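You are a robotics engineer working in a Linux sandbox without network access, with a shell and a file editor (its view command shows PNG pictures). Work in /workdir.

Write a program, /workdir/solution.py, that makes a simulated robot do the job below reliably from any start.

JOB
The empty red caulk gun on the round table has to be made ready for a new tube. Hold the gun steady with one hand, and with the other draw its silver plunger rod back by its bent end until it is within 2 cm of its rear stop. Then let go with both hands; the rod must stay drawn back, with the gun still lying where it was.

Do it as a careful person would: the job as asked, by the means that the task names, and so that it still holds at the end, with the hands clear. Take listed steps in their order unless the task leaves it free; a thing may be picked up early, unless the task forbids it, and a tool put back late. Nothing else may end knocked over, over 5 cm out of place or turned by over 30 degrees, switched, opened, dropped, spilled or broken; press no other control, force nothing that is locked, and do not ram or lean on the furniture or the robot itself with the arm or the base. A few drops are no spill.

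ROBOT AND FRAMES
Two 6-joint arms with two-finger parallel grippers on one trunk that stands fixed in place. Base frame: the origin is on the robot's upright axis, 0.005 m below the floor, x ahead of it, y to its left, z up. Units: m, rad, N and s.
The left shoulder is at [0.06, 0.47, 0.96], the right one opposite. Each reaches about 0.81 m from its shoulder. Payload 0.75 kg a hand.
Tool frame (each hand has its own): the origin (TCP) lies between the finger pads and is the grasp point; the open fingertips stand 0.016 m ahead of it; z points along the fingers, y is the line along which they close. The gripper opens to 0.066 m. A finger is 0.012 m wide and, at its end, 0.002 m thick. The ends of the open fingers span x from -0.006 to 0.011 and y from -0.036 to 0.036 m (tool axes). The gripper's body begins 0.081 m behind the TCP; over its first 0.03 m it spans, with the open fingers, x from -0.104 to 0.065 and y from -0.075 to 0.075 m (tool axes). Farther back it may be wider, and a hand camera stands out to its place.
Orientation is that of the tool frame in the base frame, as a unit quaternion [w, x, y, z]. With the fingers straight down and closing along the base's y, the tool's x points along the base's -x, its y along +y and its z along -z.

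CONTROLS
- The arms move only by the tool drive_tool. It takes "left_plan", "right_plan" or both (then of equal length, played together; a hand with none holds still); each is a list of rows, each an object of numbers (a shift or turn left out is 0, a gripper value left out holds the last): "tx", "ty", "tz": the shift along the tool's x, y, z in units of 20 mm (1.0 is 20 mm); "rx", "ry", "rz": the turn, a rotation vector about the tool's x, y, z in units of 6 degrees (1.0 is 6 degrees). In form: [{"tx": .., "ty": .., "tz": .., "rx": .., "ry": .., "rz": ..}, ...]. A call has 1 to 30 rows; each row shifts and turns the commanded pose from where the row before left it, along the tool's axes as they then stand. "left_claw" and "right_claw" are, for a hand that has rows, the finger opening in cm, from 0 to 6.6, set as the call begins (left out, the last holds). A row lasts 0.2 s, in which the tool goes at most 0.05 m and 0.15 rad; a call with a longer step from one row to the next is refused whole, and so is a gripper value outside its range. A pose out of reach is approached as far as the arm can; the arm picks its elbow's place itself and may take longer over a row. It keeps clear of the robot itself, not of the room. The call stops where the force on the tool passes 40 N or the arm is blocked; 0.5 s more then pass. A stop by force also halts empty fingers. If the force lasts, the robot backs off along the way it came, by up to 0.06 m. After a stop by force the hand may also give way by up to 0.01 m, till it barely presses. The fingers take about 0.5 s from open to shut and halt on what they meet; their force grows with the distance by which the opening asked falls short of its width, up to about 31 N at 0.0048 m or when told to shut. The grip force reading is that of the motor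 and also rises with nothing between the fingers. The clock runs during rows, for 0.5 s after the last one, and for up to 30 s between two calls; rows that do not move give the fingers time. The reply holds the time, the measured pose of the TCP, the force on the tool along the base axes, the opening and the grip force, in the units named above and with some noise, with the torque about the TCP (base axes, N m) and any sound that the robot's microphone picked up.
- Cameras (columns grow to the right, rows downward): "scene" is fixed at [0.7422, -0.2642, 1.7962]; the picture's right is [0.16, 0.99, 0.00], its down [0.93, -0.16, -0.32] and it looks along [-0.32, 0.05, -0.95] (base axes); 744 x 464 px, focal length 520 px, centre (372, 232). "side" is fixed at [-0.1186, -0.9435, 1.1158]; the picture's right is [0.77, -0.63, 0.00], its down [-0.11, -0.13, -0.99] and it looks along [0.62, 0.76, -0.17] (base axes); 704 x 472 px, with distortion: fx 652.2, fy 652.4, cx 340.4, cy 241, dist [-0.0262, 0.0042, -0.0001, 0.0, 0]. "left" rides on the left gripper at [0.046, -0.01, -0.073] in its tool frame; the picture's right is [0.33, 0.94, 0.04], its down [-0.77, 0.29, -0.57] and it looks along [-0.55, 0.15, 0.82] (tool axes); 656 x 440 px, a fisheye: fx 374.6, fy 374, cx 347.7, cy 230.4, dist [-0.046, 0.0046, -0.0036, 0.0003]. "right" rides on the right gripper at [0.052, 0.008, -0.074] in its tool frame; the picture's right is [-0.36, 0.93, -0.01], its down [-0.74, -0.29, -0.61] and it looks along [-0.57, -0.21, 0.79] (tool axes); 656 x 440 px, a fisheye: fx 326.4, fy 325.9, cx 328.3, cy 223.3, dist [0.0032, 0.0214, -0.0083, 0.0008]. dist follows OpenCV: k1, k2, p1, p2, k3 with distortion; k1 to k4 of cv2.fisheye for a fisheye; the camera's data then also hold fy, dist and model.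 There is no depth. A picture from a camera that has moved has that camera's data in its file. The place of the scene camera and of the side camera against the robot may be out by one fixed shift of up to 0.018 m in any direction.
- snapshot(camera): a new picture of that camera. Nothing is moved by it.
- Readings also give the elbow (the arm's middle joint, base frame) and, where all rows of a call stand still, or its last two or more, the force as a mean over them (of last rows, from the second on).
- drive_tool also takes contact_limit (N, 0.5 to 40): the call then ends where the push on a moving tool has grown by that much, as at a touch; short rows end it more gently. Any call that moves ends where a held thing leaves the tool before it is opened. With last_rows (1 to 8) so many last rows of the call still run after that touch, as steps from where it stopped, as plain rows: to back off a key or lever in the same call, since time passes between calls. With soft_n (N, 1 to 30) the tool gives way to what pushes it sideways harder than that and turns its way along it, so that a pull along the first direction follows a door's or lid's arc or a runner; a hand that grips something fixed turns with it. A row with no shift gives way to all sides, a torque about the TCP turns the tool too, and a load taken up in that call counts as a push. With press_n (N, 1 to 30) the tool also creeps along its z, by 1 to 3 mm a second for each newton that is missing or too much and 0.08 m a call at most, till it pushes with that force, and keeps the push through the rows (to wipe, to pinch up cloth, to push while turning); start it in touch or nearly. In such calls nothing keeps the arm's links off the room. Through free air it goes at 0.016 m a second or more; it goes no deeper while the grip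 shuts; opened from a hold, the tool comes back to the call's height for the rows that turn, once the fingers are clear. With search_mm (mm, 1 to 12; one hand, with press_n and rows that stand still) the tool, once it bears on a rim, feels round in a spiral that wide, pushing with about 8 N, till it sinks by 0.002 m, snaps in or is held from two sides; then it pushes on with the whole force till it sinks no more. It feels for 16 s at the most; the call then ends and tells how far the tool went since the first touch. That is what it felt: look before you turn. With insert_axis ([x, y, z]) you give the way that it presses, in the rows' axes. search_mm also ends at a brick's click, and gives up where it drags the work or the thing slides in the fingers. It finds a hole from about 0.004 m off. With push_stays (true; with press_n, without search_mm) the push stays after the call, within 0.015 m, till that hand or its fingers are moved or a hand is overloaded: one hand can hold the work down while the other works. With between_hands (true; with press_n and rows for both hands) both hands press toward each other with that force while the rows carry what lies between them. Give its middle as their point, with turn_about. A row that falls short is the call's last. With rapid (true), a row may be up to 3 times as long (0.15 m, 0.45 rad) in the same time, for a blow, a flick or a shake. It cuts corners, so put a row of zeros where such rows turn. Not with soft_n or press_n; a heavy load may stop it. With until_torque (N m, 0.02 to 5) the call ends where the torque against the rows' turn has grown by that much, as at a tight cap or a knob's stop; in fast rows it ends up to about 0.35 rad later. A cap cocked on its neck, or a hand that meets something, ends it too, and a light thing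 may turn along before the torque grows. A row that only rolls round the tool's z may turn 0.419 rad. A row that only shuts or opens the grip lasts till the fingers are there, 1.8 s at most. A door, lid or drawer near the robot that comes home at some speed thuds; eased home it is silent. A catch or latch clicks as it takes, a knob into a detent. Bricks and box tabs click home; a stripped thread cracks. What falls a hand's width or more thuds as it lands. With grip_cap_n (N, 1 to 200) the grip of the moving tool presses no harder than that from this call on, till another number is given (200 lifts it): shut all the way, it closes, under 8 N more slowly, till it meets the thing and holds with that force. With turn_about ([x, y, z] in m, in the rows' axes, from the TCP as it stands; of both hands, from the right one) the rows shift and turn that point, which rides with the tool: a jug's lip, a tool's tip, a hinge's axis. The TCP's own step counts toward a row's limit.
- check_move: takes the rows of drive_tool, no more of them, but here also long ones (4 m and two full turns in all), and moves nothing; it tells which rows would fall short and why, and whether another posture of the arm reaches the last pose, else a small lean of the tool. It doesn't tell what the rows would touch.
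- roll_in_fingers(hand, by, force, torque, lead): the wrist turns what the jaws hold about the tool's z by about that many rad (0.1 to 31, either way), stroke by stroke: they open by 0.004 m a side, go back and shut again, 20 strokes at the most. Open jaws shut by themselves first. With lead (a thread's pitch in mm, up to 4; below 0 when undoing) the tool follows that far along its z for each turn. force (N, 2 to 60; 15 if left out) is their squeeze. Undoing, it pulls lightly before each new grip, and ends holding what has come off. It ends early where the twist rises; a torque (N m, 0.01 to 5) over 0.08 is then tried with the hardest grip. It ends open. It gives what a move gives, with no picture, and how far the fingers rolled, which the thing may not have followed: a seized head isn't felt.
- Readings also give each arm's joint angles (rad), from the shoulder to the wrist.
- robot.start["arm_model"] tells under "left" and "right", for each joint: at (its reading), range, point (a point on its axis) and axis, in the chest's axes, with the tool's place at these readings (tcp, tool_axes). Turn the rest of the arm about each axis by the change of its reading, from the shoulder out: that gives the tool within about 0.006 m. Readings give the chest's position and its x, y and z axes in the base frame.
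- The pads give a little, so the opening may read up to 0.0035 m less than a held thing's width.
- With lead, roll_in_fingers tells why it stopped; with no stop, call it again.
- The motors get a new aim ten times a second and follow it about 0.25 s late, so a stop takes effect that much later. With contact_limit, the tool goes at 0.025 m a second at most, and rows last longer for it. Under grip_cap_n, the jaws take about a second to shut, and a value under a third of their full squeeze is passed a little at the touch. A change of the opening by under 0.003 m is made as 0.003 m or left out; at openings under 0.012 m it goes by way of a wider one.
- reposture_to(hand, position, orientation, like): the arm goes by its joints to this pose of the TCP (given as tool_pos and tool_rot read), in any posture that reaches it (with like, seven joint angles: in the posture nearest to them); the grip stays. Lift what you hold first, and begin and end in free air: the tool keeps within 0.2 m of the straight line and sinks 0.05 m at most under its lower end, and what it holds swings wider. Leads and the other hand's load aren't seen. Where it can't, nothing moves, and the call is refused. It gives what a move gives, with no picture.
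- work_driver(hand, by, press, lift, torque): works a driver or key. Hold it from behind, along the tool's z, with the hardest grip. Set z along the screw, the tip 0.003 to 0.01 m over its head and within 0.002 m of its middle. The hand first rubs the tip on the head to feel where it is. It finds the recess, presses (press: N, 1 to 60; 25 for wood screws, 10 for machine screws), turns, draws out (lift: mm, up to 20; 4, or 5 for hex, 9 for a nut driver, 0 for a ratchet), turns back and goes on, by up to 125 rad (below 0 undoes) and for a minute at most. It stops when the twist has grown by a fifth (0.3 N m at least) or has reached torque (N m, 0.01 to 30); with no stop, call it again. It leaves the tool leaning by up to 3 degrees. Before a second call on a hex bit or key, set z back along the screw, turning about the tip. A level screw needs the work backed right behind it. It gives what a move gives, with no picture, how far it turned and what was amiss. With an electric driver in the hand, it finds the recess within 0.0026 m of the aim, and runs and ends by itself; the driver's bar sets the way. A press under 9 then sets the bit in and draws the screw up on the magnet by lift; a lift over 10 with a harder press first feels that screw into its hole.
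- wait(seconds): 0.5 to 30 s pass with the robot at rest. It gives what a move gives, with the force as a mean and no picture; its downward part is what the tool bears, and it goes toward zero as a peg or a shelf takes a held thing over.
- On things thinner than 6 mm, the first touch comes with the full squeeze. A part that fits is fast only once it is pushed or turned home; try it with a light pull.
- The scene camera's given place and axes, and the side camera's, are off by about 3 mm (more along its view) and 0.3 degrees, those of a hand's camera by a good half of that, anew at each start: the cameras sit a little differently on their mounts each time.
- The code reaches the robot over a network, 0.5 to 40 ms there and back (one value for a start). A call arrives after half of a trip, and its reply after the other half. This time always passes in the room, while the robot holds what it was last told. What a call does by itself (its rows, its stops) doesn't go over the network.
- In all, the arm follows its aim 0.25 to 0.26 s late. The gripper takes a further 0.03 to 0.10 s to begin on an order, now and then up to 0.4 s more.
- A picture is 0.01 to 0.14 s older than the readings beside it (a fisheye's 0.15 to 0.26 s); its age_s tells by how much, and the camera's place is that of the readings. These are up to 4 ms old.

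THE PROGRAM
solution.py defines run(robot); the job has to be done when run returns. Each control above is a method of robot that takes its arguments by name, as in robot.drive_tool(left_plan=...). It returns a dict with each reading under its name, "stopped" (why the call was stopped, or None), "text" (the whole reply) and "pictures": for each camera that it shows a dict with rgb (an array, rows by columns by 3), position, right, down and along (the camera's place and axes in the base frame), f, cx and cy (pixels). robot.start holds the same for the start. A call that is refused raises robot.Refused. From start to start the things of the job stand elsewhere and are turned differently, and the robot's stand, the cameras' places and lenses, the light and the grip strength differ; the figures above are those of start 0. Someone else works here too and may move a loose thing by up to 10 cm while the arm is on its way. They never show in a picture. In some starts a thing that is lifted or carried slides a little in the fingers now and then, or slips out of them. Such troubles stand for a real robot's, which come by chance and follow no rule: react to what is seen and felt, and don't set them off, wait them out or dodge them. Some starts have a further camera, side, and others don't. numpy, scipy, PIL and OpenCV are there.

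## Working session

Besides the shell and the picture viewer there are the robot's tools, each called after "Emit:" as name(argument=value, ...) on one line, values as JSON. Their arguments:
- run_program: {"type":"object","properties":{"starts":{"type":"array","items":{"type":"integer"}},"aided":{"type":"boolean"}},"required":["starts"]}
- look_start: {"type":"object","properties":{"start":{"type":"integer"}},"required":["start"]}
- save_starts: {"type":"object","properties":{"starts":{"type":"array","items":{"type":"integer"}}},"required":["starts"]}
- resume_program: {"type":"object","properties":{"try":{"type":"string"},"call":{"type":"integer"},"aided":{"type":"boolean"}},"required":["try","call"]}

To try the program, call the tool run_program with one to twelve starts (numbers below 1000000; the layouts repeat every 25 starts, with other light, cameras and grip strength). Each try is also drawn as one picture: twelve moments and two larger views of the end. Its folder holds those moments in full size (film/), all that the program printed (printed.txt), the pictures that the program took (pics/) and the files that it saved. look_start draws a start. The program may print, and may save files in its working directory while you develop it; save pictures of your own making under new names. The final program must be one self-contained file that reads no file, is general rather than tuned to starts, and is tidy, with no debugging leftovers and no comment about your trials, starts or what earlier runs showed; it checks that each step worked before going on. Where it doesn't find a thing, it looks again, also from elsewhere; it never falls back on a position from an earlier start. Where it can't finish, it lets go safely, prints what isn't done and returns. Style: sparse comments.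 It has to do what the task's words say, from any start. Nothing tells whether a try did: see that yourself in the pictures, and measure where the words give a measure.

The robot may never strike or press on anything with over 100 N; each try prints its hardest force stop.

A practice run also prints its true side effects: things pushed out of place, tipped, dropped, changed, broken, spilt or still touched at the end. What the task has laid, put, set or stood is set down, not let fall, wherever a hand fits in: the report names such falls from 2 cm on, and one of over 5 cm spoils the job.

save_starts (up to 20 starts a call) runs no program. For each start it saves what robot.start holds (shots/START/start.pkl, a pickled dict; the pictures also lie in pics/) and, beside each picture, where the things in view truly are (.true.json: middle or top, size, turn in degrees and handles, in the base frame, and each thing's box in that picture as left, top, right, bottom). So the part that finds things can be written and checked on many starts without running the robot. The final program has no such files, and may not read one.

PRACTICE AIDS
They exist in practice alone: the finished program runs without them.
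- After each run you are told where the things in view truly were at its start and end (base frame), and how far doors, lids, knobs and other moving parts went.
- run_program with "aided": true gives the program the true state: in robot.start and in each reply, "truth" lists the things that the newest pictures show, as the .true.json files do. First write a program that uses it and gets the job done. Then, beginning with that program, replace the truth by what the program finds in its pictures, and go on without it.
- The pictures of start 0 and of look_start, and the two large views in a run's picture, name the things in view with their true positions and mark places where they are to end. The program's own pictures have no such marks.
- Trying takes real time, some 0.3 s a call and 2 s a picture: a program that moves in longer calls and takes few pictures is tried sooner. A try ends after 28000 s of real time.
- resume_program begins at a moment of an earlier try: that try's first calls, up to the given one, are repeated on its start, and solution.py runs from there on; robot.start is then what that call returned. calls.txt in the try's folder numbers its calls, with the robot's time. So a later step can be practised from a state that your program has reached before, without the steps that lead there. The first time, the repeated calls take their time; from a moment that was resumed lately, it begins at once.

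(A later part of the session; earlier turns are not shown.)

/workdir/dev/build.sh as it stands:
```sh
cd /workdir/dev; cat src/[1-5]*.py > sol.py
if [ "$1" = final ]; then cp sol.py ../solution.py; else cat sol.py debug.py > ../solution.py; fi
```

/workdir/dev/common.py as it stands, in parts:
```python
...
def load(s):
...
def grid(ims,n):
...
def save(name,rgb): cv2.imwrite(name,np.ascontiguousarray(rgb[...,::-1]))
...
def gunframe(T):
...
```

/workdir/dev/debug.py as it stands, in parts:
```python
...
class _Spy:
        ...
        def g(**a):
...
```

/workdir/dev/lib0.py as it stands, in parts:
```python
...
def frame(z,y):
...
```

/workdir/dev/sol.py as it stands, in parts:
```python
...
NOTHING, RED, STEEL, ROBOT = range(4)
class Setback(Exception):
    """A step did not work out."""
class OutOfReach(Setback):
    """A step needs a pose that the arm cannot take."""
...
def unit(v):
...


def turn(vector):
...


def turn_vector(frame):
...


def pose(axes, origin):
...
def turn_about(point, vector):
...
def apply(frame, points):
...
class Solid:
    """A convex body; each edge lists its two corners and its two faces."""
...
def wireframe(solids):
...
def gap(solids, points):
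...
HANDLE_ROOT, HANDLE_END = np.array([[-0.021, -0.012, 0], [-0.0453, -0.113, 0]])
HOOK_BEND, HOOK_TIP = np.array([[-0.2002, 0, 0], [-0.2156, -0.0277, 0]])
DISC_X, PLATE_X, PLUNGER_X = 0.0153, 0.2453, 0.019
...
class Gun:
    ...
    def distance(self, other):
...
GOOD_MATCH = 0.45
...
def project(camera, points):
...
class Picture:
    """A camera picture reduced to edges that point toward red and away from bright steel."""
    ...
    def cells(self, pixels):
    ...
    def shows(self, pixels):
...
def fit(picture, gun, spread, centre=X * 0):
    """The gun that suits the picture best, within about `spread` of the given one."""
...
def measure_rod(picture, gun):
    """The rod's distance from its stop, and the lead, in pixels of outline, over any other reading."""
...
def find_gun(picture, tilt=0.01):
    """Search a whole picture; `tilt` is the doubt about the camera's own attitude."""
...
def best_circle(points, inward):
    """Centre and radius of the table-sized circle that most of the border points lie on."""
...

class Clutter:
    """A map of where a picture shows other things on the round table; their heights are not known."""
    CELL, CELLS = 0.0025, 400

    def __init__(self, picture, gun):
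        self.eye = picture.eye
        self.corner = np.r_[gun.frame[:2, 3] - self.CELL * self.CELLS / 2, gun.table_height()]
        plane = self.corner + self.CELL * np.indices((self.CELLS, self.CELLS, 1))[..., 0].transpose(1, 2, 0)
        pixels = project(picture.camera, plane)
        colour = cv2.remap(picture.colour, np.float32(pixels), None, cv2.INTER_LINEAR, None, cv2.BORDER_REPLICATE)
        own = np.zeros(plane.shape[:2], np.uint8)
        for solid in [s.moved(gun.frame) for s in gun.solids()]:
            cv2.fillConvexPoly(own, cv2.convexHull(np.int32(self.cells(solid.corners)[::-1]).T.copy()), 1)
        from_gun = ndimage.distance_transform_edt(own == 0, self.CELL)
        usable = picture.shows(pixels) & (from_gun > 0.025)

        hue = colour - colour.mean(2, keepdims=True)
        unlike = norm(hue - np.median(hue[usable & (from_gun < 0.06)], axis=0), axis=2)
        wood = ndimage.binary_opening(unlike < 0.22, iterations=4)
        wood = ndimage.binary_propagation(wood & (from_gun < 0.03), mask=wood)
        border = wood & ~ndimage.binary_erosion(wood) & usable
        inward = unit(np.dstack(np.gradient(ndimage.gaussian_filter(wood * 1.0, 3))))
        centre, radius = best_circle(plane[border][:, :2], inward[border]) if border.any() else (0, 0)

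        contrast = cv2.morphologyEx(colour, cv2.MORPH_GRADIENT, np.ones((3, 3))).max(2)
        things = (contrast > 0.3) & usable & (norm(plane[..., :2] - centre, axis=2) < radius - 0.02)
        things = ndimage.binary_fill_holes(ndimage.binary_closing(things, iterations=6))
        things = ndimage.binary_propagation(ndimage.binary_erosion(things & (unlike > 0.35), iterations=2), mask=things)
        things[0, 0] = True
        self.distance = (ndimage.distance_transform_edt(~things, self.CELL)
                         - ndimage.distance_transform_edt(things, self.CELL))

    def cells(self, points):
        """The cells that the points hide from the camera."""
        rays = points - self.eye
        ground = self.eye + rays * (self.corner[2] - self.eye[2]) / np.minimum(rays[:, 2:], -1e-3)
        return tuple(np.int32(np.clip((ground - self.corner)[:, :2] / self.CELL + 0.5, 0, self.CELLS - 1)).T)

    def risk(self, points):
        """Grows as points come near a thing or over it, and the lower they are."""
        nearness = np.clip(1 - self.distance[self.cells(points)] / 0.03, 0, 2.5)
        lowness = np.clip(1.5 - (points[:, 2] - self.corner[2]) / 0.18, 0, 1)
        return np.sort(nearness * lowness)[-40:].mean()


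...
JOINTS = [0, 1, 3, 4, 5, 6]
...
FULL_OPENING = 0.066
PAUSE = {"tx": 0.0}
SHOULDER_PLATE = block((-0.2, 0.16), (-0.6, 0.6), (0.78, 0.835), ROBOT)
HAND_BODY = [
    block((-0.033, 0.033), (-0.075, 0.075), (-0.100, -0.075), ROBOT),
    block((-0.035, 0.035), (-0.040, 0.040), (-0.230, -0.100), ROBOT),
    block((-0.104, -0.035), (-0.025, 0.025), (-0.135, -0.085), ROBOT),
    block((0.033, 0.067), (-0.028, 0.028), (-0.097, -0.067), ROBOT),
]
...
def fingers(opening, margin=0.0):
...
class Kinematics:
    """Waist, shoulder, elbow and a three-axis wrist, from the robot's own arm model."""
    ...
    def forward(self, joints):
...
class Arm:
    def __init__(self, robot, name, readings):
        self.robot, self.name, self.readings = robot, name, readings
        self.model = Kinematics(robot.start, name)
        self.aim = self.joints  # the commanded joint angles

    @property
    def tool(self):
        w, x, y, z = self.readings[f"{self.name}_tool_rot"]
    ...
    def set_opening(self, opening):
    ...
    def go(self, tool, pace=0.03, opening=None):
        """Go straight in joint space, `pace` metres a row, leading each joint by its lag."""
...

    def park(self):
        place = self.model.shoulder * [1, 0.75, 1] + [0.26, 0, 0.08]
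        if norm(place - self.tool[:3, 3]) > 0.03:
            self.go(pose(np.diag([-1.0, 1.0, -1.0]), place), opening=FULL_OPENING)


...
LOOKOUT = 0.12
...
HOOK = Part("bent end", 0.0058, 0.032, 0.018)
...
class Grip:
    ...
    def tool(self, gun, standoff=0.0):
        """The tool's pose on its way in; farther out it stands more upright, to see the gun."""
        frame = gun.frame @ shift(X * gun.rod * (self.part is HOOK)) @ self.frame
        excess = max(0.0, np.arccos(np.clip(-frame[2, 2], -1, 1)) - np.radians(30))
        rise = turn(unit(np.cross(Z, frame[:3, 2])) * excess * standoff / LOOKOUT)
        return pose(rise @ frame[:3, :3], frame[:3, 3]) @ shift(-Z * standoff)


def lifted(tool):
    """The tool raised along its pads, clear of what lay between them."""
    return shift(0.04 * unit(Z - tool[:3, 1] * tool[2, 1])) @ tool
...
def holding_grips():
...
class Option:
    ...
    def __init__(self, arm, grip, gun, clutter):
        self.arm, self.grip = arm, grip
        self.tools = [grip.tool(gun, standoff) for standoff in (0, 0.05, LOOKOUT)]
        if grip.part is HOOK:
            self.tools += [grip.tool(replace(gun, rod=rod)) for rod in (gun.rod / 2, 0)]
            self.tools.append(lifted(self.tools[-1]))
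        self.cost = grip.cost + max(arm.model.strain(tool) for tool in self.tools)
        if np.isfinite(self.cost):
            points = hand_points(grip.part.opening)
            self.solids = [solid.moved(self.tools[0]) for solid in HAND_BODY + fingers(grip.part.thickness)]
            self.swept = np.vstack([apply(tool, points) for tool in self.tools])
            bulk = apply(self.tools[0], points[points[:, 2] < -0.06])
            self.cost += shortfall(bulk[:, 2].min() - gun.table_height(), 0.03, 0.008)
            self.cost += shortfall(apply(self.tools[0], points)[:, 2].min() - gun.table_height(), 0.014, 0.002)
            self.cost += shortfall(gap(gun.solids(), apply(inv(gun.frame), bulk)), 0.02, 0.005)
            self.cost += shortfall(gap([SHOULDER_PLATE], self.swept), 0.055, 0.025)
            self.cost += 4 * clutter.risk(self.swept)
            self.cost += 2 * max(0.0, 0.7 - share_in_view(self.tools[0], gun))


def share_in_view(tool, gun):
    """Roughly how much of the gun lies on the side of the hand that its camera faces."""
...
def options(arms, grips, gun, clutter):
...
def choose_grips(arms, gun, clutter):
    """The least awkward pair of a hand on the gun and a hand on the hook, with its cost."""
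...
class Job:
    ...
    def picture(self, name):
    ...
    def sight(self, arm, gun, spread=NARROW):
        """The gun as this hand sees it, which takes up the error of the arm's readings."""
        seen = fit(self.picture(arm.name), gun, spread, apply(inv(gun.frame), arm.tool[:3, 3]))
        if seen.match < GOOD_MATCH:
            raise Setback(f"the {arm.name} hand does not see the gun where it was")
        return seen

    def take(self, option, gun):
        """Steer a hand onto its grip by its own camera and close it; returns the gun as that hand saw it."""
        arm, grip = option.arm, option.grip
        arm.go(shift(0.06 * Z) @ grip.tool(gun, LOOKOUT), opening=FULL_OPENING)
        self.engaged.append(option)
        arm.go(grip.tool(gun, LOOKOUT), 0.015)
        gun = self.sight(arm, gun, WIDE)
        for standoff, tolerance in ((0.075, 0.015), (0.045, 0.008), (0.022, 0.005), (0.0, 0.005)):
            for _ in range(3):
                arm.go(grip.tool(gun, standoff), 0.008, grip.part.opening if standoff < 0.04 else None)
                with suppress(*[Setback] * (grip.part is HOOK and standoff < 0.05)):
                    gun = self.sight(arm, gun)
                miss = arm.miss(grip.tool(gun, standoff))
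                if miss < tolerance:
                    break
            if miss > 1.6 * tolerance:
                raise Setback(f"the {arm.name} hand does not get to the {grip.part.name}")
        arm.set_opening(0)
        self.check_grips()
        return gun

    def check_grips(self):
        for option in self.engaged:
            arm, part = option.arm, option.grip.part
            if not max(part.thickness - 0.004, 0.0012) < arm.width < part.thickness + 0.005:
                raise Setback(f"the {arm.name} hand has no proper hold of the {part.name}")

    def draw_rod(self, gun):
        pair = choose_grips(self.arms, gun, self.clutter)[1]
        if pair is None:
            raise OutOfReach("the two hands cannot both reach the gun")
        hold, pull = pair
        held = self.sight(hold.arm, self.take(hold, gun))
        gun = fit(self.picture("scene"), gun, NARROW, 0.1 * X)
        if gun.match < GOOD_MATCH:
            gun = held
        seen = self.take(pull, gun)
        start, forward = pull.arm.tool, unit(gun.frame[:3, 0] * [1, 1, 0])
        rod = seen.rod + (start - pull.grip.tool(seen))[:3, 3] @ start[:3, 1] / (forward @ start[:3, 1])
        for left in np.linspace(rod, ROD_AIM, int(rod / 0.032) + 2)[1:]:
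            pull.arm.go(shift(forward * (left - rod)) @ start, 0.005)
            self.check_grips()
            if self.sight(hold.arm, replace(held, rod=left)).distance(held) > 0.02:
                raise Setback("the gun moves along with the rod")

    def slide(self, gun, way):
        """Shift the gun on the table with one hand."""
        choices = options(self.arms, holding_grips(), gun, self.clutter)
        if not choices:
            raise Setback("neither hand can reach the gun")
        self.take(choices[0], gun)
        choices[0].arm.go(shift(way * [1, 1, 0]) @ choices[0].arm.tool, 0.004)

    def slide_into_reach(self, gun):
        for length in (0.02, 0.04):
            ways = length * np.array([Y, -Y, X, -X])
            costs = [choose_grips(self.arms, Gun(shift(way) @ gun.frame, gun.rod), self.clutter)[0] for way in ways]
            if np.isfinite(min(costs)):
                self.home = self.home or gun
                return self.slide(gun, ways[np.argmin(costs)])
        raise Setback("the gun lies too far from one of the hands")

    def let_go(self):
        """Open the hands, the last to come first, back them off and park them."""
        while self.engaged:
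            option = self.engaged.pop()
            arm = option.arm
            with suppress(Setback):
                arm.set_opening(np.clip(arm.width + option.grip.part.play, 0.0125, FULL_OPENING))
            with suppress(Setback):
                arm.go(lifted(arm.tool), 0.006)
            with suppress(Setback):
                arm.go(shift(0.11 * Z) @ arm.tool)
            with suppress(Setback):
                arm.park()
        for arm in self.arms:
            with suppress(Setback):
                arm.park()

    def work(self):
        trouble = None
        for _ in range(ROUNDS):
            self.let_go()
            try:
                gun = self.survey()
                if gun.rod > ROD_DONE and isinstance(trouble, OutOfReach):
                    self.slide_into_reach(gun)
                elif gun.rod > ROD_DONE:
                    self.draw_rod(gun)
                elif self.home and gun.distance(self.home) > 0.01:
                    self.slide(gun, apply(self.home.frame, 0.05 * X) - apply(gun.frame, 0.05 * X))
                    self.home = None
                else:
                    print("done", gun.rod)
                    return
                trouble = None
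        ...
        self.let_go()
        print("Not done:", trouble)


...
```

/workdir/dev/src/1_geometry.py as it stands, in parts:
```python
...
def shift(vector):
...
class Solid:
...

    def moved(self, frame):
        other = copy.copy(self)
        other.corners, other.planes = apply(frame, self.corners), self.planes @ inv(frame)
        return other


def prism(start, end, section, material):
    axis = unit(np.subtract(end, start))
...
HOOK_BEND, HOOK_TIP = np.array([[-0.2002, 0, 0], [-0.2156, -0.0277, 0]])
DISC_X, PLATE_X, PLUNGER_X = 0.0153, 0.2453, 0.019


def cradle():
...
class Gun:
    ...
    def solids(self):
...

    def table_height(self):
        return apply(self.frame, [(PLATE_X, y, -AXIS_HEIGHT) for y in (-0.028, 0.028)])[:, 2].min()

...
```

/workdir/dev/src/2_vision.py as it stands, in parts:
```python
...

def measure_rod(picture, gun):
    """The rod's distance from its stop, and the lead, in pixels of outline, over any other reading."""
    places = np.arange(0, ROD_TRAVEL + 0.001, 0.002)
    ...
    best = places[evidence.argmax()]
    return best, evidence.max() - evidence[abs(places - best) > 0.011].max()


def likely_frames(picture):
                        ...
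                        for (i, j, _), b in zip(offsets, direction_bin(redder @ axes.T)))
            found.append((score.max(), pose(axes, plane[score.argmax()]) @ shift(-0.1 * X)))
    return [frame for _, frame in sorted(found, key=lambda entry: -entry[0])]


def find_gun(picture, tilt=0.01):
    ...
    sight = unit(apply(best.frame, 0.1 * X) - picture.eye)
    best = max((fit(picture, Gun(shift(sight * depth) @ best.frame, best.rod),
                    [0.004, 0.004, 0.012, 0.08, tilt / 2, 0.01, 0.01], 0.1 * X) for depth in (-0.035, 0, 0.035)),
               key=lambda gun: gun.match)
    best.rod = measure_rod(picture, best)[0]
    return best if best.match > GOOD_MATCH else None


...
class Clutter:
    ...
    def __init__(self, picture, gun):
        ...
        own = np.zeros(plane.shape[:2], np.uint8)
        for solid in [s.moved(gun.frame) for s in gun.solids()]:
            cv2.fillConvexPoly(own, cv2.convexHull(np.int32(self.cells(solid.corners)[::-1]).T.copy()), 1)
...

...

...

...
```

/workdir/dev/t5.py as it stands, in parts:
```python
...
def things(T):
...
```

View /workdir/dev/v73.png

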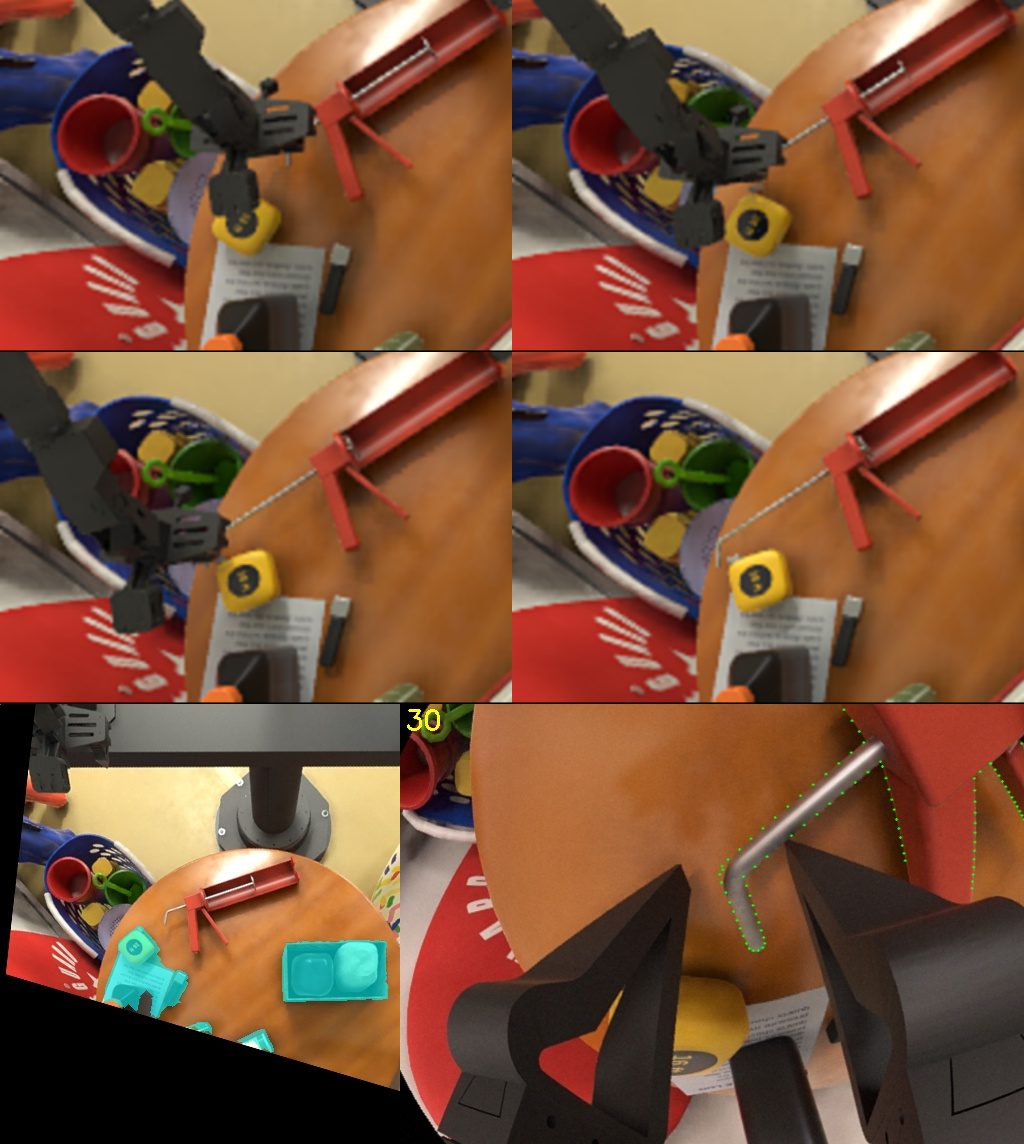

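```bash
cd /workdir/dev && cat > t11.py <<'E'
from t5 import *
G=pickle.load(open('guns.pkl','rb'))
for s in range(40):
    st,T=load(s);g=Gun(pose(*gunframe(T)),.12)
    O=things({**(load(s+25)[1] if s<15 else load(s%25)[1]),**T})
    path=np.vstack([np.linspace(p+X*.12,p,30) for p in (HOOK_TIP,HOOK_BEND)])
    tr=min([(round(gap([b],apply(g.frame,path)),3),n) for n,b in O.items()]+[(9,'')])
    ge=Gun(*G[s]);cl=Clutter(Picture(st['pictures']['scene']),ge)
    d=[cl.distance[cl.cells(apply(ge.frame@turn_about(X*PLATE_X,Z*np.radians(a)),path))].min() for a in (-6,-3,0,3,6)]
    if min(d)<0.07 or tr[0]<.07: print(s,tr,np.round(d,3)*100)
E
python t11.py
```

```text
2 (np.float64(0.164), 'rag box') [-1.   0.8  2.8  4.7  6.7]
16 (np.float64(0.229), 'rag box') [-1.6 -1.6 -1.4 -0.6 -0.7]
18 (np.float64(0.139), 'rag box') [0.4 2.4 4.6 6.7 8.9]
19 (np.float64(-0.004), 'motor oil bottle') [-3.7 -3.4 -3.9 -3.8 -3.6]
23 (np.float64(-0.008), 'tape measure') [ 2.5  0.5 -1.7 -3.6 -4.2]
```

```bash
cd /workdir/dev && cat > t12.py <<'E'
from t5 import *
G=pickle.load(open('guns.pkl','rb'))
ims=[]
for s in eval(sys.argv[1]):
    st,T=load(s)
    path=np.vstack([np.linspace(p+X*.12,p,30) for p in (HOOK_TIP,HOOK_BEND)])
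    ge=Gun(*G[s]);pic=Picture(st['pictures']['scene']);self=Clutter(pic,ge)
    px = project(pic.camera, self.corner + self.CELL * np.indices((self.CELLS, self.CELLS, 1))[..., 0].transpose(1, 2, 0))
    im = cv2.remap(pic.camera['rgb'], np.float32(px), None, 1); m = abs(self.distance) < 0.003; im[m] = [0, 255, 255]
    im[self.cells(apply(ge.frame,path))]=[0,0,255]
    ims.append(cv2.resize(im[60:360,50:350],None,fx=2,fy=2))
save('v.png',grid(ims,2))
E
python t12.py "[2,16,19,18]"
```

```text
(no output)
```

View /workdir/dev/v.png

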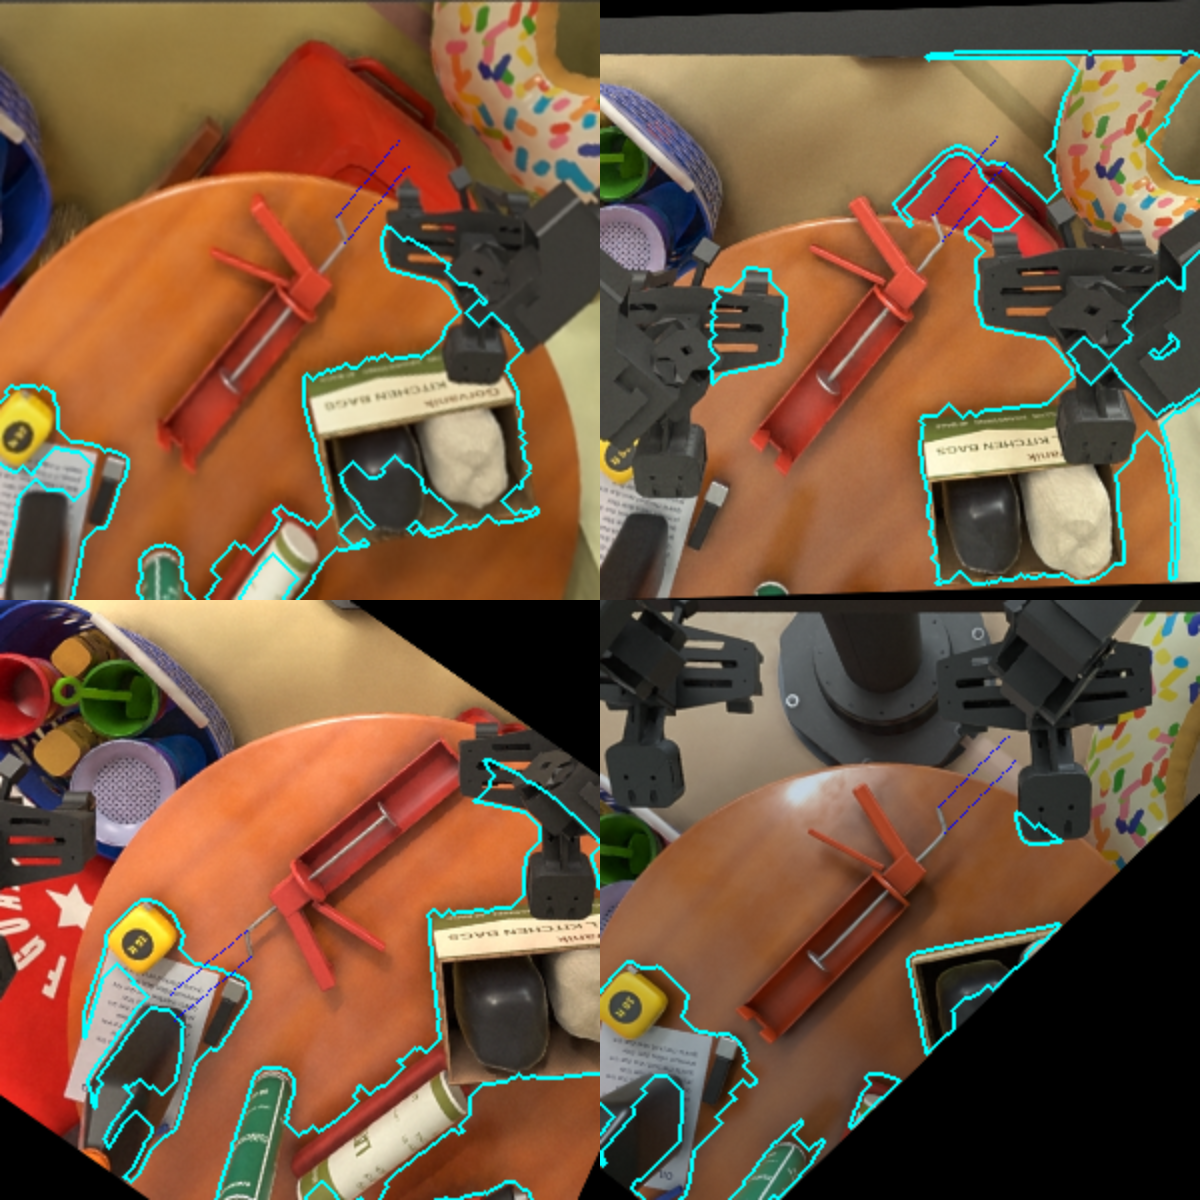

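View /workdir/runs/011_start69/film.png

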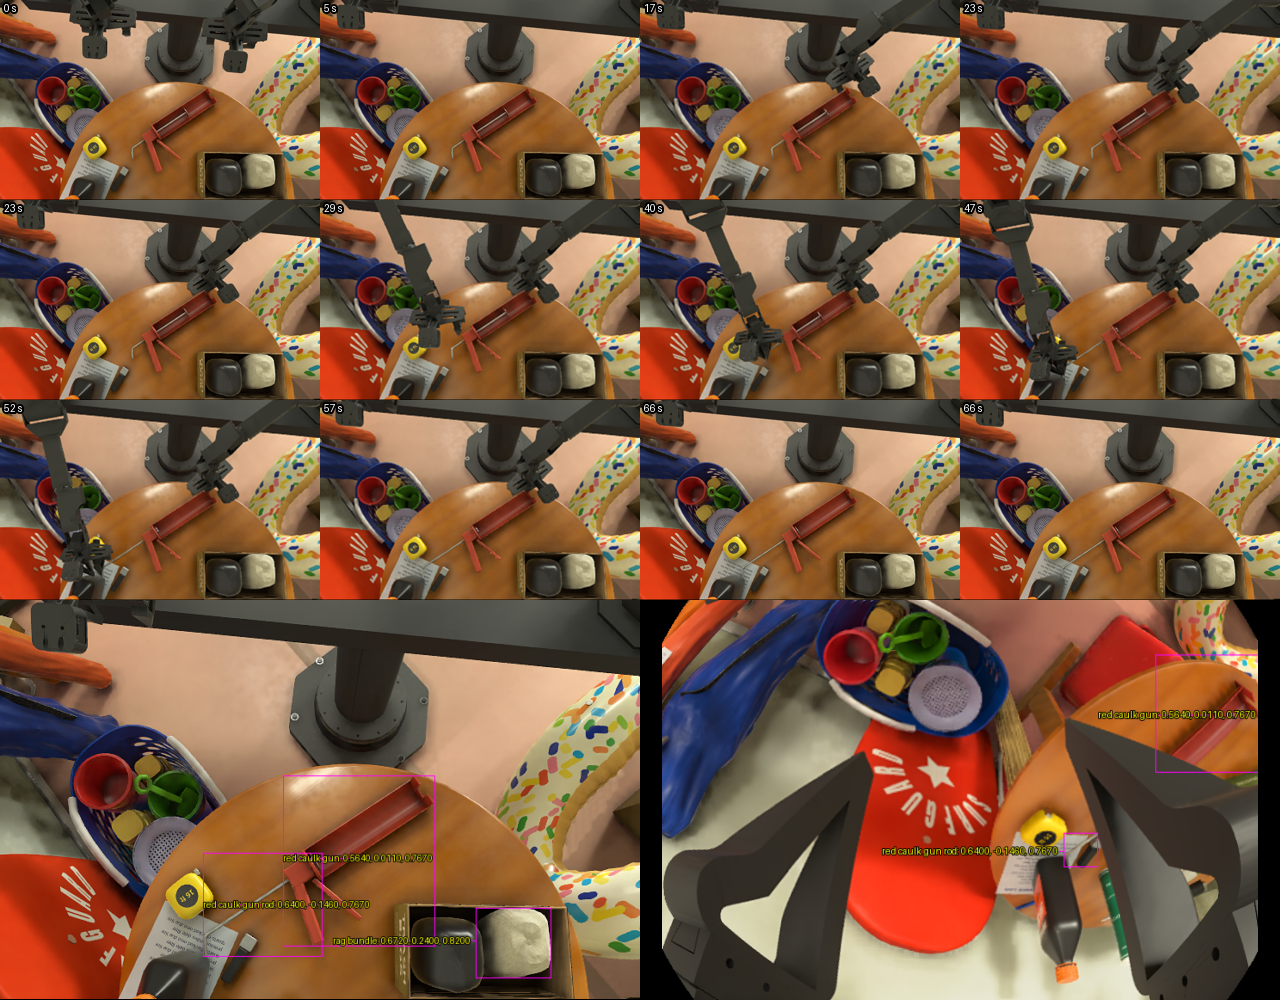

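```bash
cd /workdir/dev && cat > t13.py <<'E'
from t5 import *
np.set_printoptions(precision=3)
M=pickle.load(open('../runs/010_start59/moves.pkl','rb'));st=pickle.load(open('../runs/010_start59/start.pkl','rb'))
k=Kinematics(st,'left');print(k.limits.T, norm(k.elbow-k.shoulder)+norm(k.wrist-k.elbow))
r=lambda q:norm(apply(k.forward(q)@inv(k.tool),k.wrist)-k.shoulder)
for m in M:
    if m['hand']=='left' and 'target' in m:
        q=np.array(m['rep']['left_joint angles'])[JOINTS]
        print(m['call'],m['target'],q,round(r(m['target']),4),round(r(q),4),[v for kk,v in m['rep'].items() if 'reach' in kk])
for d in sorted(glob.glob('../runs/01[01]*')):
    out=[]
    for f in sorted(glob.glob(d+'/fit*.pkl')):
        D=pickle.load(open(f,'rb'))
        if D['prior'] is None and D['out']:
            p=Picture(D['camera'],[Solid(c,ROBOT) for c in D['screens']]);t=time.time();g=find_gun(p);out.append(np.round([*measure_rod(p,g),g.match,time.time()-t],3))
    print(d[-7:],*out)
E
python t13.py
```

```text
[[-3.046 -1.791  0.05  -1.9    0.15  -3.045]
 [ 3.046  1.198  3.092  1.9    2.189  3.045]] 0.6058187218471858
1 [ 0.424 -0.24   1.897  0.     1.485  0.424] [ 0.407 -0.251  1.909  0.014  1.475  0.405] 0.3996 0.3969 []
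4 [ 1.027  0.988  0.377  0.051  1.22  -0.093] [ 1.021  1.056  0.232  0.052  1.307 -0.073] 0.6033 0.6057 ['row 18 (row 18: the arm is stretched; short by 0.01 m and 0.017 rad)']
5 [ 0.424 -0.24   1.897  0.     1.485  0.424] [ 0.408 -0.241  1.915  0.01   1.471  0.401] 0.3996 0.3955 []
25 [ 0.998  0.915  0.503  0.07   1.205 -0.136] [ 1.002  0.997  0.372  0.063  1.267 -0.129] 0.5987 0.6035 []
26 [ 0.998  0.895  0.743  0.078  0.986 -0.154] [ 0.995  0.902  0.75   0.08   0.991 -0.157] 0.5833 0.5827 []
28 [ 1.022  0.89   0.994  0.121  0.584 -0.296] [ 1.021  0.887  0.998  0.115  0.583 -0.288] 0.5582 0.5578 []
30 [ 1.036  0.949  1.022  0.16   0.394 -0.34 ] [ 1.037  0.941  1.019  0.155  0.396 -0.342] 0.5549 0.5553 []
32 [ 1.04   1.013  1.002  0.238  0.272 -0.413] [ 1.04   1.012  0.99   0.237  0.274 -0.408] 0.5573 0.5587 []
34 [ 1.045  1.006  1.018  0.227  0.258 -0.403] [ 1.044  1.012  1.025  0.223  0.257 -0.401] 0.5554 0.5545 []
36 [ 1.045  0.998  1.046  0.297  0.224 -0.475] [ 1.045  1.012  1.042  0.307  0.215 -0.485] 0.5519 0.5524 []
38 [ 1.047  1.084  0.953  0.366  0.174 -0.542] [ 1.045  1.084  0.948  0.38   0.18  -0.557] 0.5629 0.5635 []
68 [ 1.057  1.005  0.966  0.263  0.23  -0.433] [ 1.054  1.016  0.97   0.276  0.232 -0.449] 0.5615 0.561 []
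69 [ 1.054  0.857  0.898  0.141  0.459 -0.304] [ 1.054  0.846  0.909  0.133  0.449 -0.295] 0.5688 0.5677 []
70 [ 0.424 -0.24   1.897  0.     1.485  0.424] [ 0.405 -0.262  1.909  0.019  1.48   0.408] 0.3996 0.3969 []
start59 [ 0.12  69.4    0.817  2.891] [ 0.12  67.55   0.813  2.712] [ 0.12  70.802  0.813  2.592] [ 0.01  69.55   0.811  2.274] [ 0.01  56.208  0.799  2.613]
start51 [ 0.12  87.447  0.844  2.511] [ 0.006 48.019  0.709  2.533]
start54 [ 0.12  52.67   0.813  2.621] [ 0.006 41.102  0.696  2.301]
start56 [ 0.12  87.489  0.849  2.559] [ 0.002 74.503  0.84   2.428]
start60 [  0.12 100.63   0.84   2.37] [ 0.01  73.27   0.833  2.508]
start68 [ 0.12  67.461  0.785  2.423] [ 0.004 37.487  0.79   2.271]
start69 [ 0.122 77.35   0.838  2.616] [ 0.006 37.705  0.811  2.807]
start71 [ 0.12  19.541  0.846  2.589] [ 0.    42.091  0.882  2.875]
start72 [ 0.118 26.666  0.776  2.598] [ 0.006 30.455  0.701  2.899]
start73 [ 0.12  55.322  0.703  2.411] [ 0.004 64.432  0.75   2.243]
```

```bash
cd /workdir/dev && cp -r src src_bak1 && python - <<'E'
import re
def sub(f,a,b,n=1):
    s=open(f).read(); assert s.count(a)>=1,(f,a); open(f,'w').write(s.replace(a,b))
f='src/1_geometry.py'
sub(f,'DISC_X, PLATE_X, PLUNGER_X = 0.0153, 0.2453, 0.019\n','DISC_X, PLATE_X, PLUNGER_X = 0.0153, 0.2453, 0.019\nMIDDLE = 0.1 * X\n')
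sub(f,'''    def table_height(self):''','''    def moved(self, frame):
        return Gun(frame @ self.frame, self.rod)

    def way_to(self, other):
        return (apply(other.frame, MIDDLE) - apply(self.frame, MIDDLE)) * [1, 1, 0]

    def table_height(self):''')
f='src/2_vision.py'
sub(f,'shift(-0.1 * X)','shift(-MIDDLE)')
sub(f,'0.1 * X','MIDDLE')
sub(f,'Gun(shift(sight * depth) @ best.frame, best.rod)','best.moved(shift(sight * depth))')
sub(f,'''    best.rod = measure_rod(picture, best)[0]
''','')
sub(f,'''def measure_rod(picture, gun):
    """The rod's distance from its stop, and the lead, in pixels of outline, over any other reading."""''','''def measure_rod(picture, gun):
    """The rod's distance from its stop, or None where the picture leaves it in doubt."""''')
sub(f,'''    return best, evidence.max() - evidence[abs(places - best) > 0.011].max()''','''    return best if evidence.max() > evidence[abs(places - best) > 0.011].max() + 6 else None''')
sub(f,'for solid in [s.moved(gun.frame) for s in gun.solids()]:','for solid in [*picture.screens, *(s.moved(gun.frame) for s in gun.solids())]:')
E
grep -n "own\|from_gun" src/2_vision.py | tail -12
```

```text
112:        shown = picture.shows(project(picture.camera, apply(gun.frame, found[0])))
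113:        points, pieces, redder, steel = (column[shown] for column in found)
198:    """Search a whole picture; `tilt` is the doubt about the camera's own attitude."""
231:    """A map of where a picture shows other things on the round table; their heights are not known."""
240:        own = np.zeros(plane.shape[:2], np.uint8)
242:            cv2.fillConvexPoly(own, cv2.convexHull(np.int32(self.cells(solid.corners)[::-1]).T.copy()), 1)
243:        from_gun = ndimage.distance_transform_edt(own == 0, self.CELL)
244:        usable = picture.shows(pixels) & (from_gun > 0.025)
247:        unlike = norm(hue - np.median(hue[usable & (from_gun < 0.06)], axis=0), axis=2)
249:        wood = ndimage.binary_propagation(wood & (from_gun < 0.03), mask=wood)
271:        lowness = np.clip(1.5 - (points[:, 2] - self.corner[2]) / 0.18, 0, 1)
272:        return np.sort(nearness * lowness)[-40:].mean()
```

```bash
cd /workdir/dev && python - <<'E'
f='src/2_vision.py'
s=open(f).read()
s=s[:s.index('class Clutter:')]+'''class Clutter:
    """A map of the round table and of the other things that a picture shows on it, heights unknown."""
    CELL, CELLS = 0.0025, 400

    def __init__(self, picture, gun):
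        self.eye = picture.eye
        self.corner = np.r_[gun.frame[:2, 3] - self.CELL * self.CELLS / 2, gun.table_height()]
        plane = self.corner + self.CELL * np.indices((self.CELLS, self.CELLS, 1))[..., 0].transpose(1, 2, 0)
        pixels = project(picture.camera, plane)
        colour = cv2.remap(picture.colour, np.float32(pixels), None, cv2.INTER_LINEAR, None, cv2.BORDER_REPLICATE)
        from_gun = self.distance_from(self.cover(solid.moved(gun.frame) for solid in gun.solids()))
        usable = picture.shows(pixels) & (from_gun > 0.025) & (self.distance_from(self.cover(picture.screens)) > 0.01)

        hue = colour - colour.mean(2, keepdims=True)
        unlike = norm(hue - np.median(hue[usable & (from_gun < 0.06)], axis=0), axis=2)
        wood = ndimage.binary_opening(unlike < 0.22, iterations=4)
        wood = ndimage.binary_propagation(wood & (from_gun < 0.03), mask=wood)
        border = wood & ~ndimage.binary_erosion(wood) & usable
        inward = unit(np.dstack(np.gradient(ndimage.gaussian_filter(wood * 1.0, 3))))
        self.centre, self.radius = best_circle(plane[border][:, :2], inward[border]) if border.any() else (0, 0)

        contrast = cv2.morphologyEx(colour, cv2.MORPH_GRADIENT, np.ones((3, 3))).max(2)
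        things = (contrast > 0.3) & usable & (self.overhang(plane) < -0.02)
        things = ndimage.binary_fill_holes(ndimage.binary_closing(things, iterations=6))
        cores = ndimage.binary_erosion(things & (unlike > 0.35), iterations=2)
        self.distance = self.distance_from(ndimage.binary_propagation(cores, mask=things))

    def cells(self, points):
        """The cells that the points hide from the camera."""
        rays = points - self.eye
        ground = self.eye + rays * (self.corner[2] - self.eye[2]) / np.minimum(rays[:, 2:], -1e-3)
        return tuple(np.int32(np.clip((ground - self.corner)[:, :2] / self.CELL + 0.5, 0, self.CELLS - 1)).T)

    def cover(self, solids):
        mask = np.zeros((self.CELLS, self.CELLS), np.uint8)
        for solid in solids:
            cv2.fillConvexPoly(mask, cv2.convexHull(np.stack(self.cells(solid.corners)[::-1], 1)), 1)
        return mask > 0

    def distance_from(self, mask):
        if not mask.any():
            return np.ones(mask.shape)
        return ndimage.distance_transform_edt(~mask, self.CELL) - ndimage.distance_transform_edt(mask, self.CELL)

    def overhang(self, points):
        return norm(points[..., :2] - self.centre, axis=-1) - self.radius

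    def clearance(self, points):
        return self.distance[self.cells(points)]

    def risk(self, points):
        """Grows as points come near a thing or over it, and the lower they are."""
        nearness = np.clip(1 - self.clearance(points) / 0.03, 0, 2.5)
        lowness = np.clip(1.5 - (points[:, 2] - self.corner[2]) / 0.18, 0, 1)
        return np.sort(nearness * lowness)[-40:].mean()


'''
open(f,'w').write(s)
def sub(f,a,b,n=1):
    s=open(f).read(); assert s.count(a)>=1,(f,a); open(f,'w').write(s.replace(a,b))
f='src/3_arms.py'
sub(f,'''        self.aim = self.joints  # the commanded joint angles
''','''        self.aim = self.joints  # the commanded joint angles
        self.parking = pose(FINGERS_DOWN, self.model.shoulder * [1, 0.75, 1] + [0.26, 0, 0.08])
        self.failed_grips = []
''')
sub(f,'''    def park(self):
        place = self.model.shoulder * [1, 0.75, 1] + [0.26, 0, 0.08]
        if norm(place - self.tool[:3, 3]) > 0.03:
            self.go(pose(np.diag([-1.0, 1.0, -1.0]), place), opening=FULL_OPENING)
''','''    def above(self, tool, height):
        """The pose raised, and drawn in a little to keep it in reach."""
        return shift(height * Z + 0.03 * unit((self.parking - tool)[:3, 3] * [1, 1, 0])) @ tool

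    def park(self):
        if norm((self.parking - self.tool)[:3, 3]) > 0.03:
            self.go(self.parking, opening=FULL_OPENING)
''')
sub(f,'''PAUSE = {"tx": 0.0}
''','''FINGERS_DOWN = np.diag([-1.0, 1.0, -1.0])
PAUSE = {"tx": 0.0}
''')
f='src/4_grips.py'
sub(f,'''        return pose(rise @ frame[:3, :3], frame[:3, 3]) @ shift(-Z * standoff)
''','''        return pose(rise @ frame[:3, :3], frame[:3, 3]) @ shift(-Z * standoff)

    def likeness(self, other):
        return (self.part is other.part) * np.exp(-norm(turn_vector(inv(self.frame) @ other.frame) / 0.4) ** 2)
''')
sub(f,'''share_in_view(self.tools[0], gun))
''','''share_in_view(self.tools[0], gun))
            self.cost += sum(grip.likeness(other) for other in arm.failed_grips) ** 2
''')
s=open(f).read()
s+='''def clearing_swing(gun, pivot, clutter):
    """The least turn about `pivot` that keeps the bent end off other things on its way to the stop."""
    path = apply(gun.frame, np.vstack([np.linspace(end + X * gun.rod, end, 30) for end in (HOOK_BEND, HOOK_TIP)]))

    def merit(angle):
        room = clutter.clearance(apply(turn_about(pivot, Z * angle), path)).min()
        return np.clip(room, 0, 0.018) - 0.05 * abs(angle)

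    return max(np.radians(np.arange(-7, 8)), key=merit)


'''
open(f,'w').write(s)
E
cat > src/5_job.py <<'E'
# ---------------------------------------------------------------- the job

ROD_AIM = 0.003
ROD_DONE = 0.0165
IN_PLACE = 0.012
SLIDE_LIMIT = 0.045
ATTEMPTS = 7
# Doubt about the gun's shift, turn and rod, at a hand's first look and at later ones.
WIDE = [0.012] * 3 + [0.05] * 3 + [0.002]
NARROW = [0.006] * 3 + [0.025] * 3 + [0.001]


class Job:
    def __init__(self, robot):
        self.robot = robot
        readings = dict(robot.start)
        self.arms = [Arm(robot, name, readings) for name in ("left", "right")]
        self.engaged = []  # the hands that are at the gun, in the order they came
        self.home = None  # where the gun lay when it was first touched
        self.clutter = None

    def picture(self, name):
        screens = []
        for arm in self.arms:
            parts = fingers(arm.width, 0.004) + ([] if arm.name == name else HAND_BODY)
            screens += [part.moved(arm.tool) for part in parts]
        return Picture(self.robot.snapshot(camera=name)["pictures"][name], screens)

    def views(self):
        """The scene camera's picture, then the hands' from high over the table, with their doubt in tilt."""
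        yield self.picture("scene"), 0.01
        for pitch, arm in itertools.product((0.2, 0.0, 0.4), self.arms):
            with suppress(Setback):
                arm.go(pose(turn(-Y * pitch) @ FINGERS_DOWN, arm.model.shoulder * [1, 0.2, 1] + [0.32, 0, 0.14]))
            picture = self.picture(arm.name)
            arm.park()
            yield picture, 0.06

    def survey(self):
        for picture, tilt in self.views():
            gun = find_gun(picture, tilt)
            rod = gun and measure_rod(picture, gun)
            if rod is not None:
                self.clutter = Clutter(picture, gun)
                return replace(gun, rod=rod)
        raise Setback("the gun and its rod were not found")

    def sight(self, arm, gun, spread):
        """The gun as this hand sees it, which takes up the error of the arm's readings."""
        return fit(self.picture(arm.name), gun, spread, apply(inv(gun.frame), arm.tool[:3, 3]))

    def check_unmoved(self, gun):
        picture = self.picture("scene")
        found = find_gun(picture)
        if found and found.distance(gun) > 0.02 and found.match > fit(picture, gun, NARROW, MIDDLE).match + 0.1:
            raise Setback("the gun has been moved")

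    def check_grips(self):
        for option in self.engaged:
            arm, part = option.arm, option.grip.part
            if not max(part.thickness - 0.004, 0.0012) < arm.width < part.thickness + 0.005:
                raise Setback(f"the {arm.name} hand has no proper hold of the {part.name}")

    def steer(self, option, gun, standoff, tolerance):
        """Bring a hand to `standoff` short of its grip by its own camera; returns the gun as last seen."""
        arm, grip = option.arm, option.grip
        may_lose_sight = grip.part is HOOK and standoff < 0.05
        for _ in range(3):
            arm.go(grip.tool(gun, standoff), 0.008, grip.part.opening if standoff < 0.04 else None)
            seen = self.sight(arm, gun, NARROW)
            if seen.match > GOOD_MATCH:
                gun = seen
            elif not may_lose_sight:
                raise Setback(f"the {arm.name} hand has lost sight of the gun")
            miss = arm.miss(grip.tool(gun, standoff))
            if miss < tolerance:
                break
        if miss > 1.6 * tolerance:
            raise Setback(f"the {arm.name} hand does not get to the {grip.part.name}")
        return gun

    def take(self, option, gun):
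        """Close a hand on its grip; returns the gun as that hand saw it."""
        arm, lookout = option.arm, option.grip.tool(gun, LOOKOUT)
        arm.go(arm.above(lookout, 0.06), opening=FULL_OPENING)
        self.engaged.append(option)
        arm.go(lookout, 0.015)
        seen = self.sight(arm, gun, WIDE)
        if seen.match < GOOD_MATCH:
            raise Setback(f"the {arm.name} hand does not see the gun where it was")
        for standoff, tolerance in ((0.075, 0.015), (0.045, 0.008)):
            seen = self.steer(option, seen, standoff, tolerance)
        if len(self.engaged) == 1:
            self.check_unmoved(gun)
            self.home = self.home or gun
        for standoff in (0.022, 0.0):
            seen = self.steer(option, seen, standoff, 0.005)
        arm.set_opening(0)
        self.check_grips()
        return seen

    def draw_rod(self, gun):
        pair = choose_grips(self.arms, gun, self.clutter)[1]
        if pair is None:
            raise OutOfReach("the two hands cannot both reach the gun")
        hold, pull = pair
        self.take(hold, gun)
        held = fit(self.picture("scene"), gun, NARROW, MIDDLE)
        if held.match > GOOD_MATCH:
            gun = held
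        seen = self.take(pull, gun)

        start, forward = pull.arm.tool, unit(gun.frame[:3, 0] * [1, 1, 0])
        # The closing fingers have centred the bent end between them.
        rod = seen.rod + (start - pull.grip.tool(seen))[:3, 3] @ start[:3, 1] / (forward @ start[:3, 1])
        pivot, anchor = hold.grip.tool(gun)[:3, 3], hold.arm.tool
        swing, last_swing = (clearing_swing(replace(gun, rod=r), pivot, self.clutter) for r in (rod, ROD_AIM))
        stages = [(rod, 0), *((r, swing) for r in np.linspace(rod, ROD_AIM, int(rod / 0.032) + 2)),
                  (ROD_AIM, last_swing)]
        for left, angle in list(dict.fromkeys(stages))[1:]:
            pull.arm.go(turn_about(pivot, Z * angle) @ shift(forward * (left - rod)) @ start, 0.005)
            self.check_grips()
            if norm((hold.arm.tool - anchor)[:3, 3]) > 0.015:
                raise Setback("the gun moves along with the rod")

    def slide(self, gun, way):
        """Shift the gun on the table with one hand."""
        choices = options(self.arms, holding_grips(), gun, self.clutter)
        if not choices:
            raise Setback("neither hand can reach the gun")
        self.take(choices[0], gun)
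        choices[0].arm.go(shift(way) @ choices[0].arm.tool, 0.004)

    def slide_into_reach(self, gun):
        def cost(way):
            there = gun.moved(shift(way))
            if norm(there.way_to(self.home or gun)) > SLIDE_LIMIT:
                return np.inf
            return (choose_grips(self.arms, there, self.clutter)[0]
                    + 4 * self.clutter.risk(apply(there.frame, wireframe(gun.solids())))
                    + 100 * max(0, self.clutter.overhang(apply(there.frame, HANDLE_END)) + 0.01))

        for length in (0.02, 0.04):
            ways = length * np.array([X, -X, Y, -Y])
            costs = [cost(way) for way in ways]
            if np.isfinite(min(costs)):
                return self.slide(gun, ways[np.argmin(costs)])
        raise Setback("the gun lies too far from one of the hands")

    def slide_home(self, gun):
        self.slide(gun, gun.way_to(self.home))

    def let_go(self):
        """Open the hands, the last to come first, back them off and park them."""
        while self.engaged:
            option = self.engaged.pop()
            arm = option.arm
            with suppress(Setback):
                arm.set_opening(np.clip(arm.width + option.grip.part.play, 0.0125, FULL_OPENING))
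            with suppress(Setback):
                arm.go(lifted(arm.tool), 0.006)
            with suppress(Setback):
                arm.go(arm.above(arm.tool, 0.11))
            with suppress(Setback):
                arm.park()
        for arm in self.arms:
            with suppress(Setback):
                arm.park()

    def work(self):
        """Look, do what is still wanting and let go, until nothing is; returns what remains undone."""
        wanting, trouble = "the rod is not drawn back", None
        for attempts_left in reversed(range(ATTEMPTS + 1)):
            self.let_go()
            try:
                gun = self.survey()
                if gun.rod > ROD_DONE:
                    wanting = "the rod is not drawn back"
                    step = self.slide_into_reach if isinstance(trouble, OutOfReach) else self.draw_rod
                elif self.home and norm(gun.way_to(self.home)) > IN_PLACE:
                    wanting, step = "the gun is not back in its place", self.slide_home
                else:
                    return None
                if attempts_left:
                    step(gun)
                    wanting, trouble = "the result is not checked", None
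            except Setback as setback:
                trouble = setback
                for option in self.engaged[-1:]:
                    option.arm.failed_grips.append(option.grip)
        return f"{wanting} ({trouble})" if trouble else wanting


def run(robot):
    job = Job(robot)
    try:
        undone = job.work()
    finally:
        job.let_go()
    if undone:
        print("Not done:", undone)
E
cat >> debug.py <<'E'
_sv = Job.survey
def _survey(self):
    g = _sv(self); print(f'survey rod {g.rod:.3f} m {g.match:.2f}', '' if self.home is None else f'off {norm(g.way_to(self.home)):.3f}'); return g
Job.survey = _survey
_cs = clearing_swing
def clearing_swing(*a):
    r = _cs(*a)
    if r: print('swing', np.degrees(r))
    return r
E
sh build.sh; python -m pyflakes sol.py 2>&1 | head
```

```text
python3.13: No module named pyflakes
```

Emit:
run_program(starts=[73], aided=true)

```text
start 73: the program ran to its end; ended at 73 s after 48 calls; force stops 0; side effects: none; picture: runs/012_start73/film.png
truly, at the start (base frame, m): red caulk gun middle [0.506, -0.09, 0.759], turned 108.0 degrees; red caulk gun rod middle [0.483, -0.153, 0.759], slid to 0.12 (shut 0.0, open 0.16); tape measure middle [0.604, -0.346, 0.748], turned -49.0 degrees; lid middle [0.748, -0.344, 0.93], turned -11.0 degrees; red caulk gun trigger middle [0.556, -0.155, 0.759], turned to -0.0 degrees (shut 0.0, open 24.0); motor oil bottle middle [0.748, -0.344, 0.833], turned -11.0 degrees; chuck key middle [0.705, -0.259, 0.737], turned 151.0 degrees; service leaflet middle [0.732, -0.364, 0.73], its own corners [[0.664, -0.263, 0.73], [0.614, -0.394, 0.73], [0.801, -0.465, 0.73], [0.851, -0.334, 0.729]], 100% lying open
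truly, at the end (base frame, m): red caulk gun middle [0.5, -0.096, 0.759], turned 107.0 degrees; red caulk gun rod middle [0.51, -0.273, 0.759], slid to 0.0004 (shut 0.0, open 0.16); red caulk gun trigger middle [0.548, -0.162, 0.759], turned to -0.0 degrees (shut 0.0, open 24.0); tape measure middle [0.604, -0.346, 0.748], turned -49.0 degrees; lid middle [0.748, -0.344, 0.93], turned -11.0 degrees
truly, parts that move: red caulk gun rod slides from 0 (shut) to 160 (open) mm: 120 at the start, 0.4 to 120.3 on the way, 0.4 at the end; red caulk gun trigger turns from 0 (shut) to 24 (open) degrees: -0 at the start, -0 to -0 on the way, -0 at the end
survey rod 0.120 m 0.70 
plan 5.7 left front plate gap 0.181 risk 0.0 1.1
swing -5.0
swing -2.0
survey rod 0.000 m 0.75 off 0.006
```

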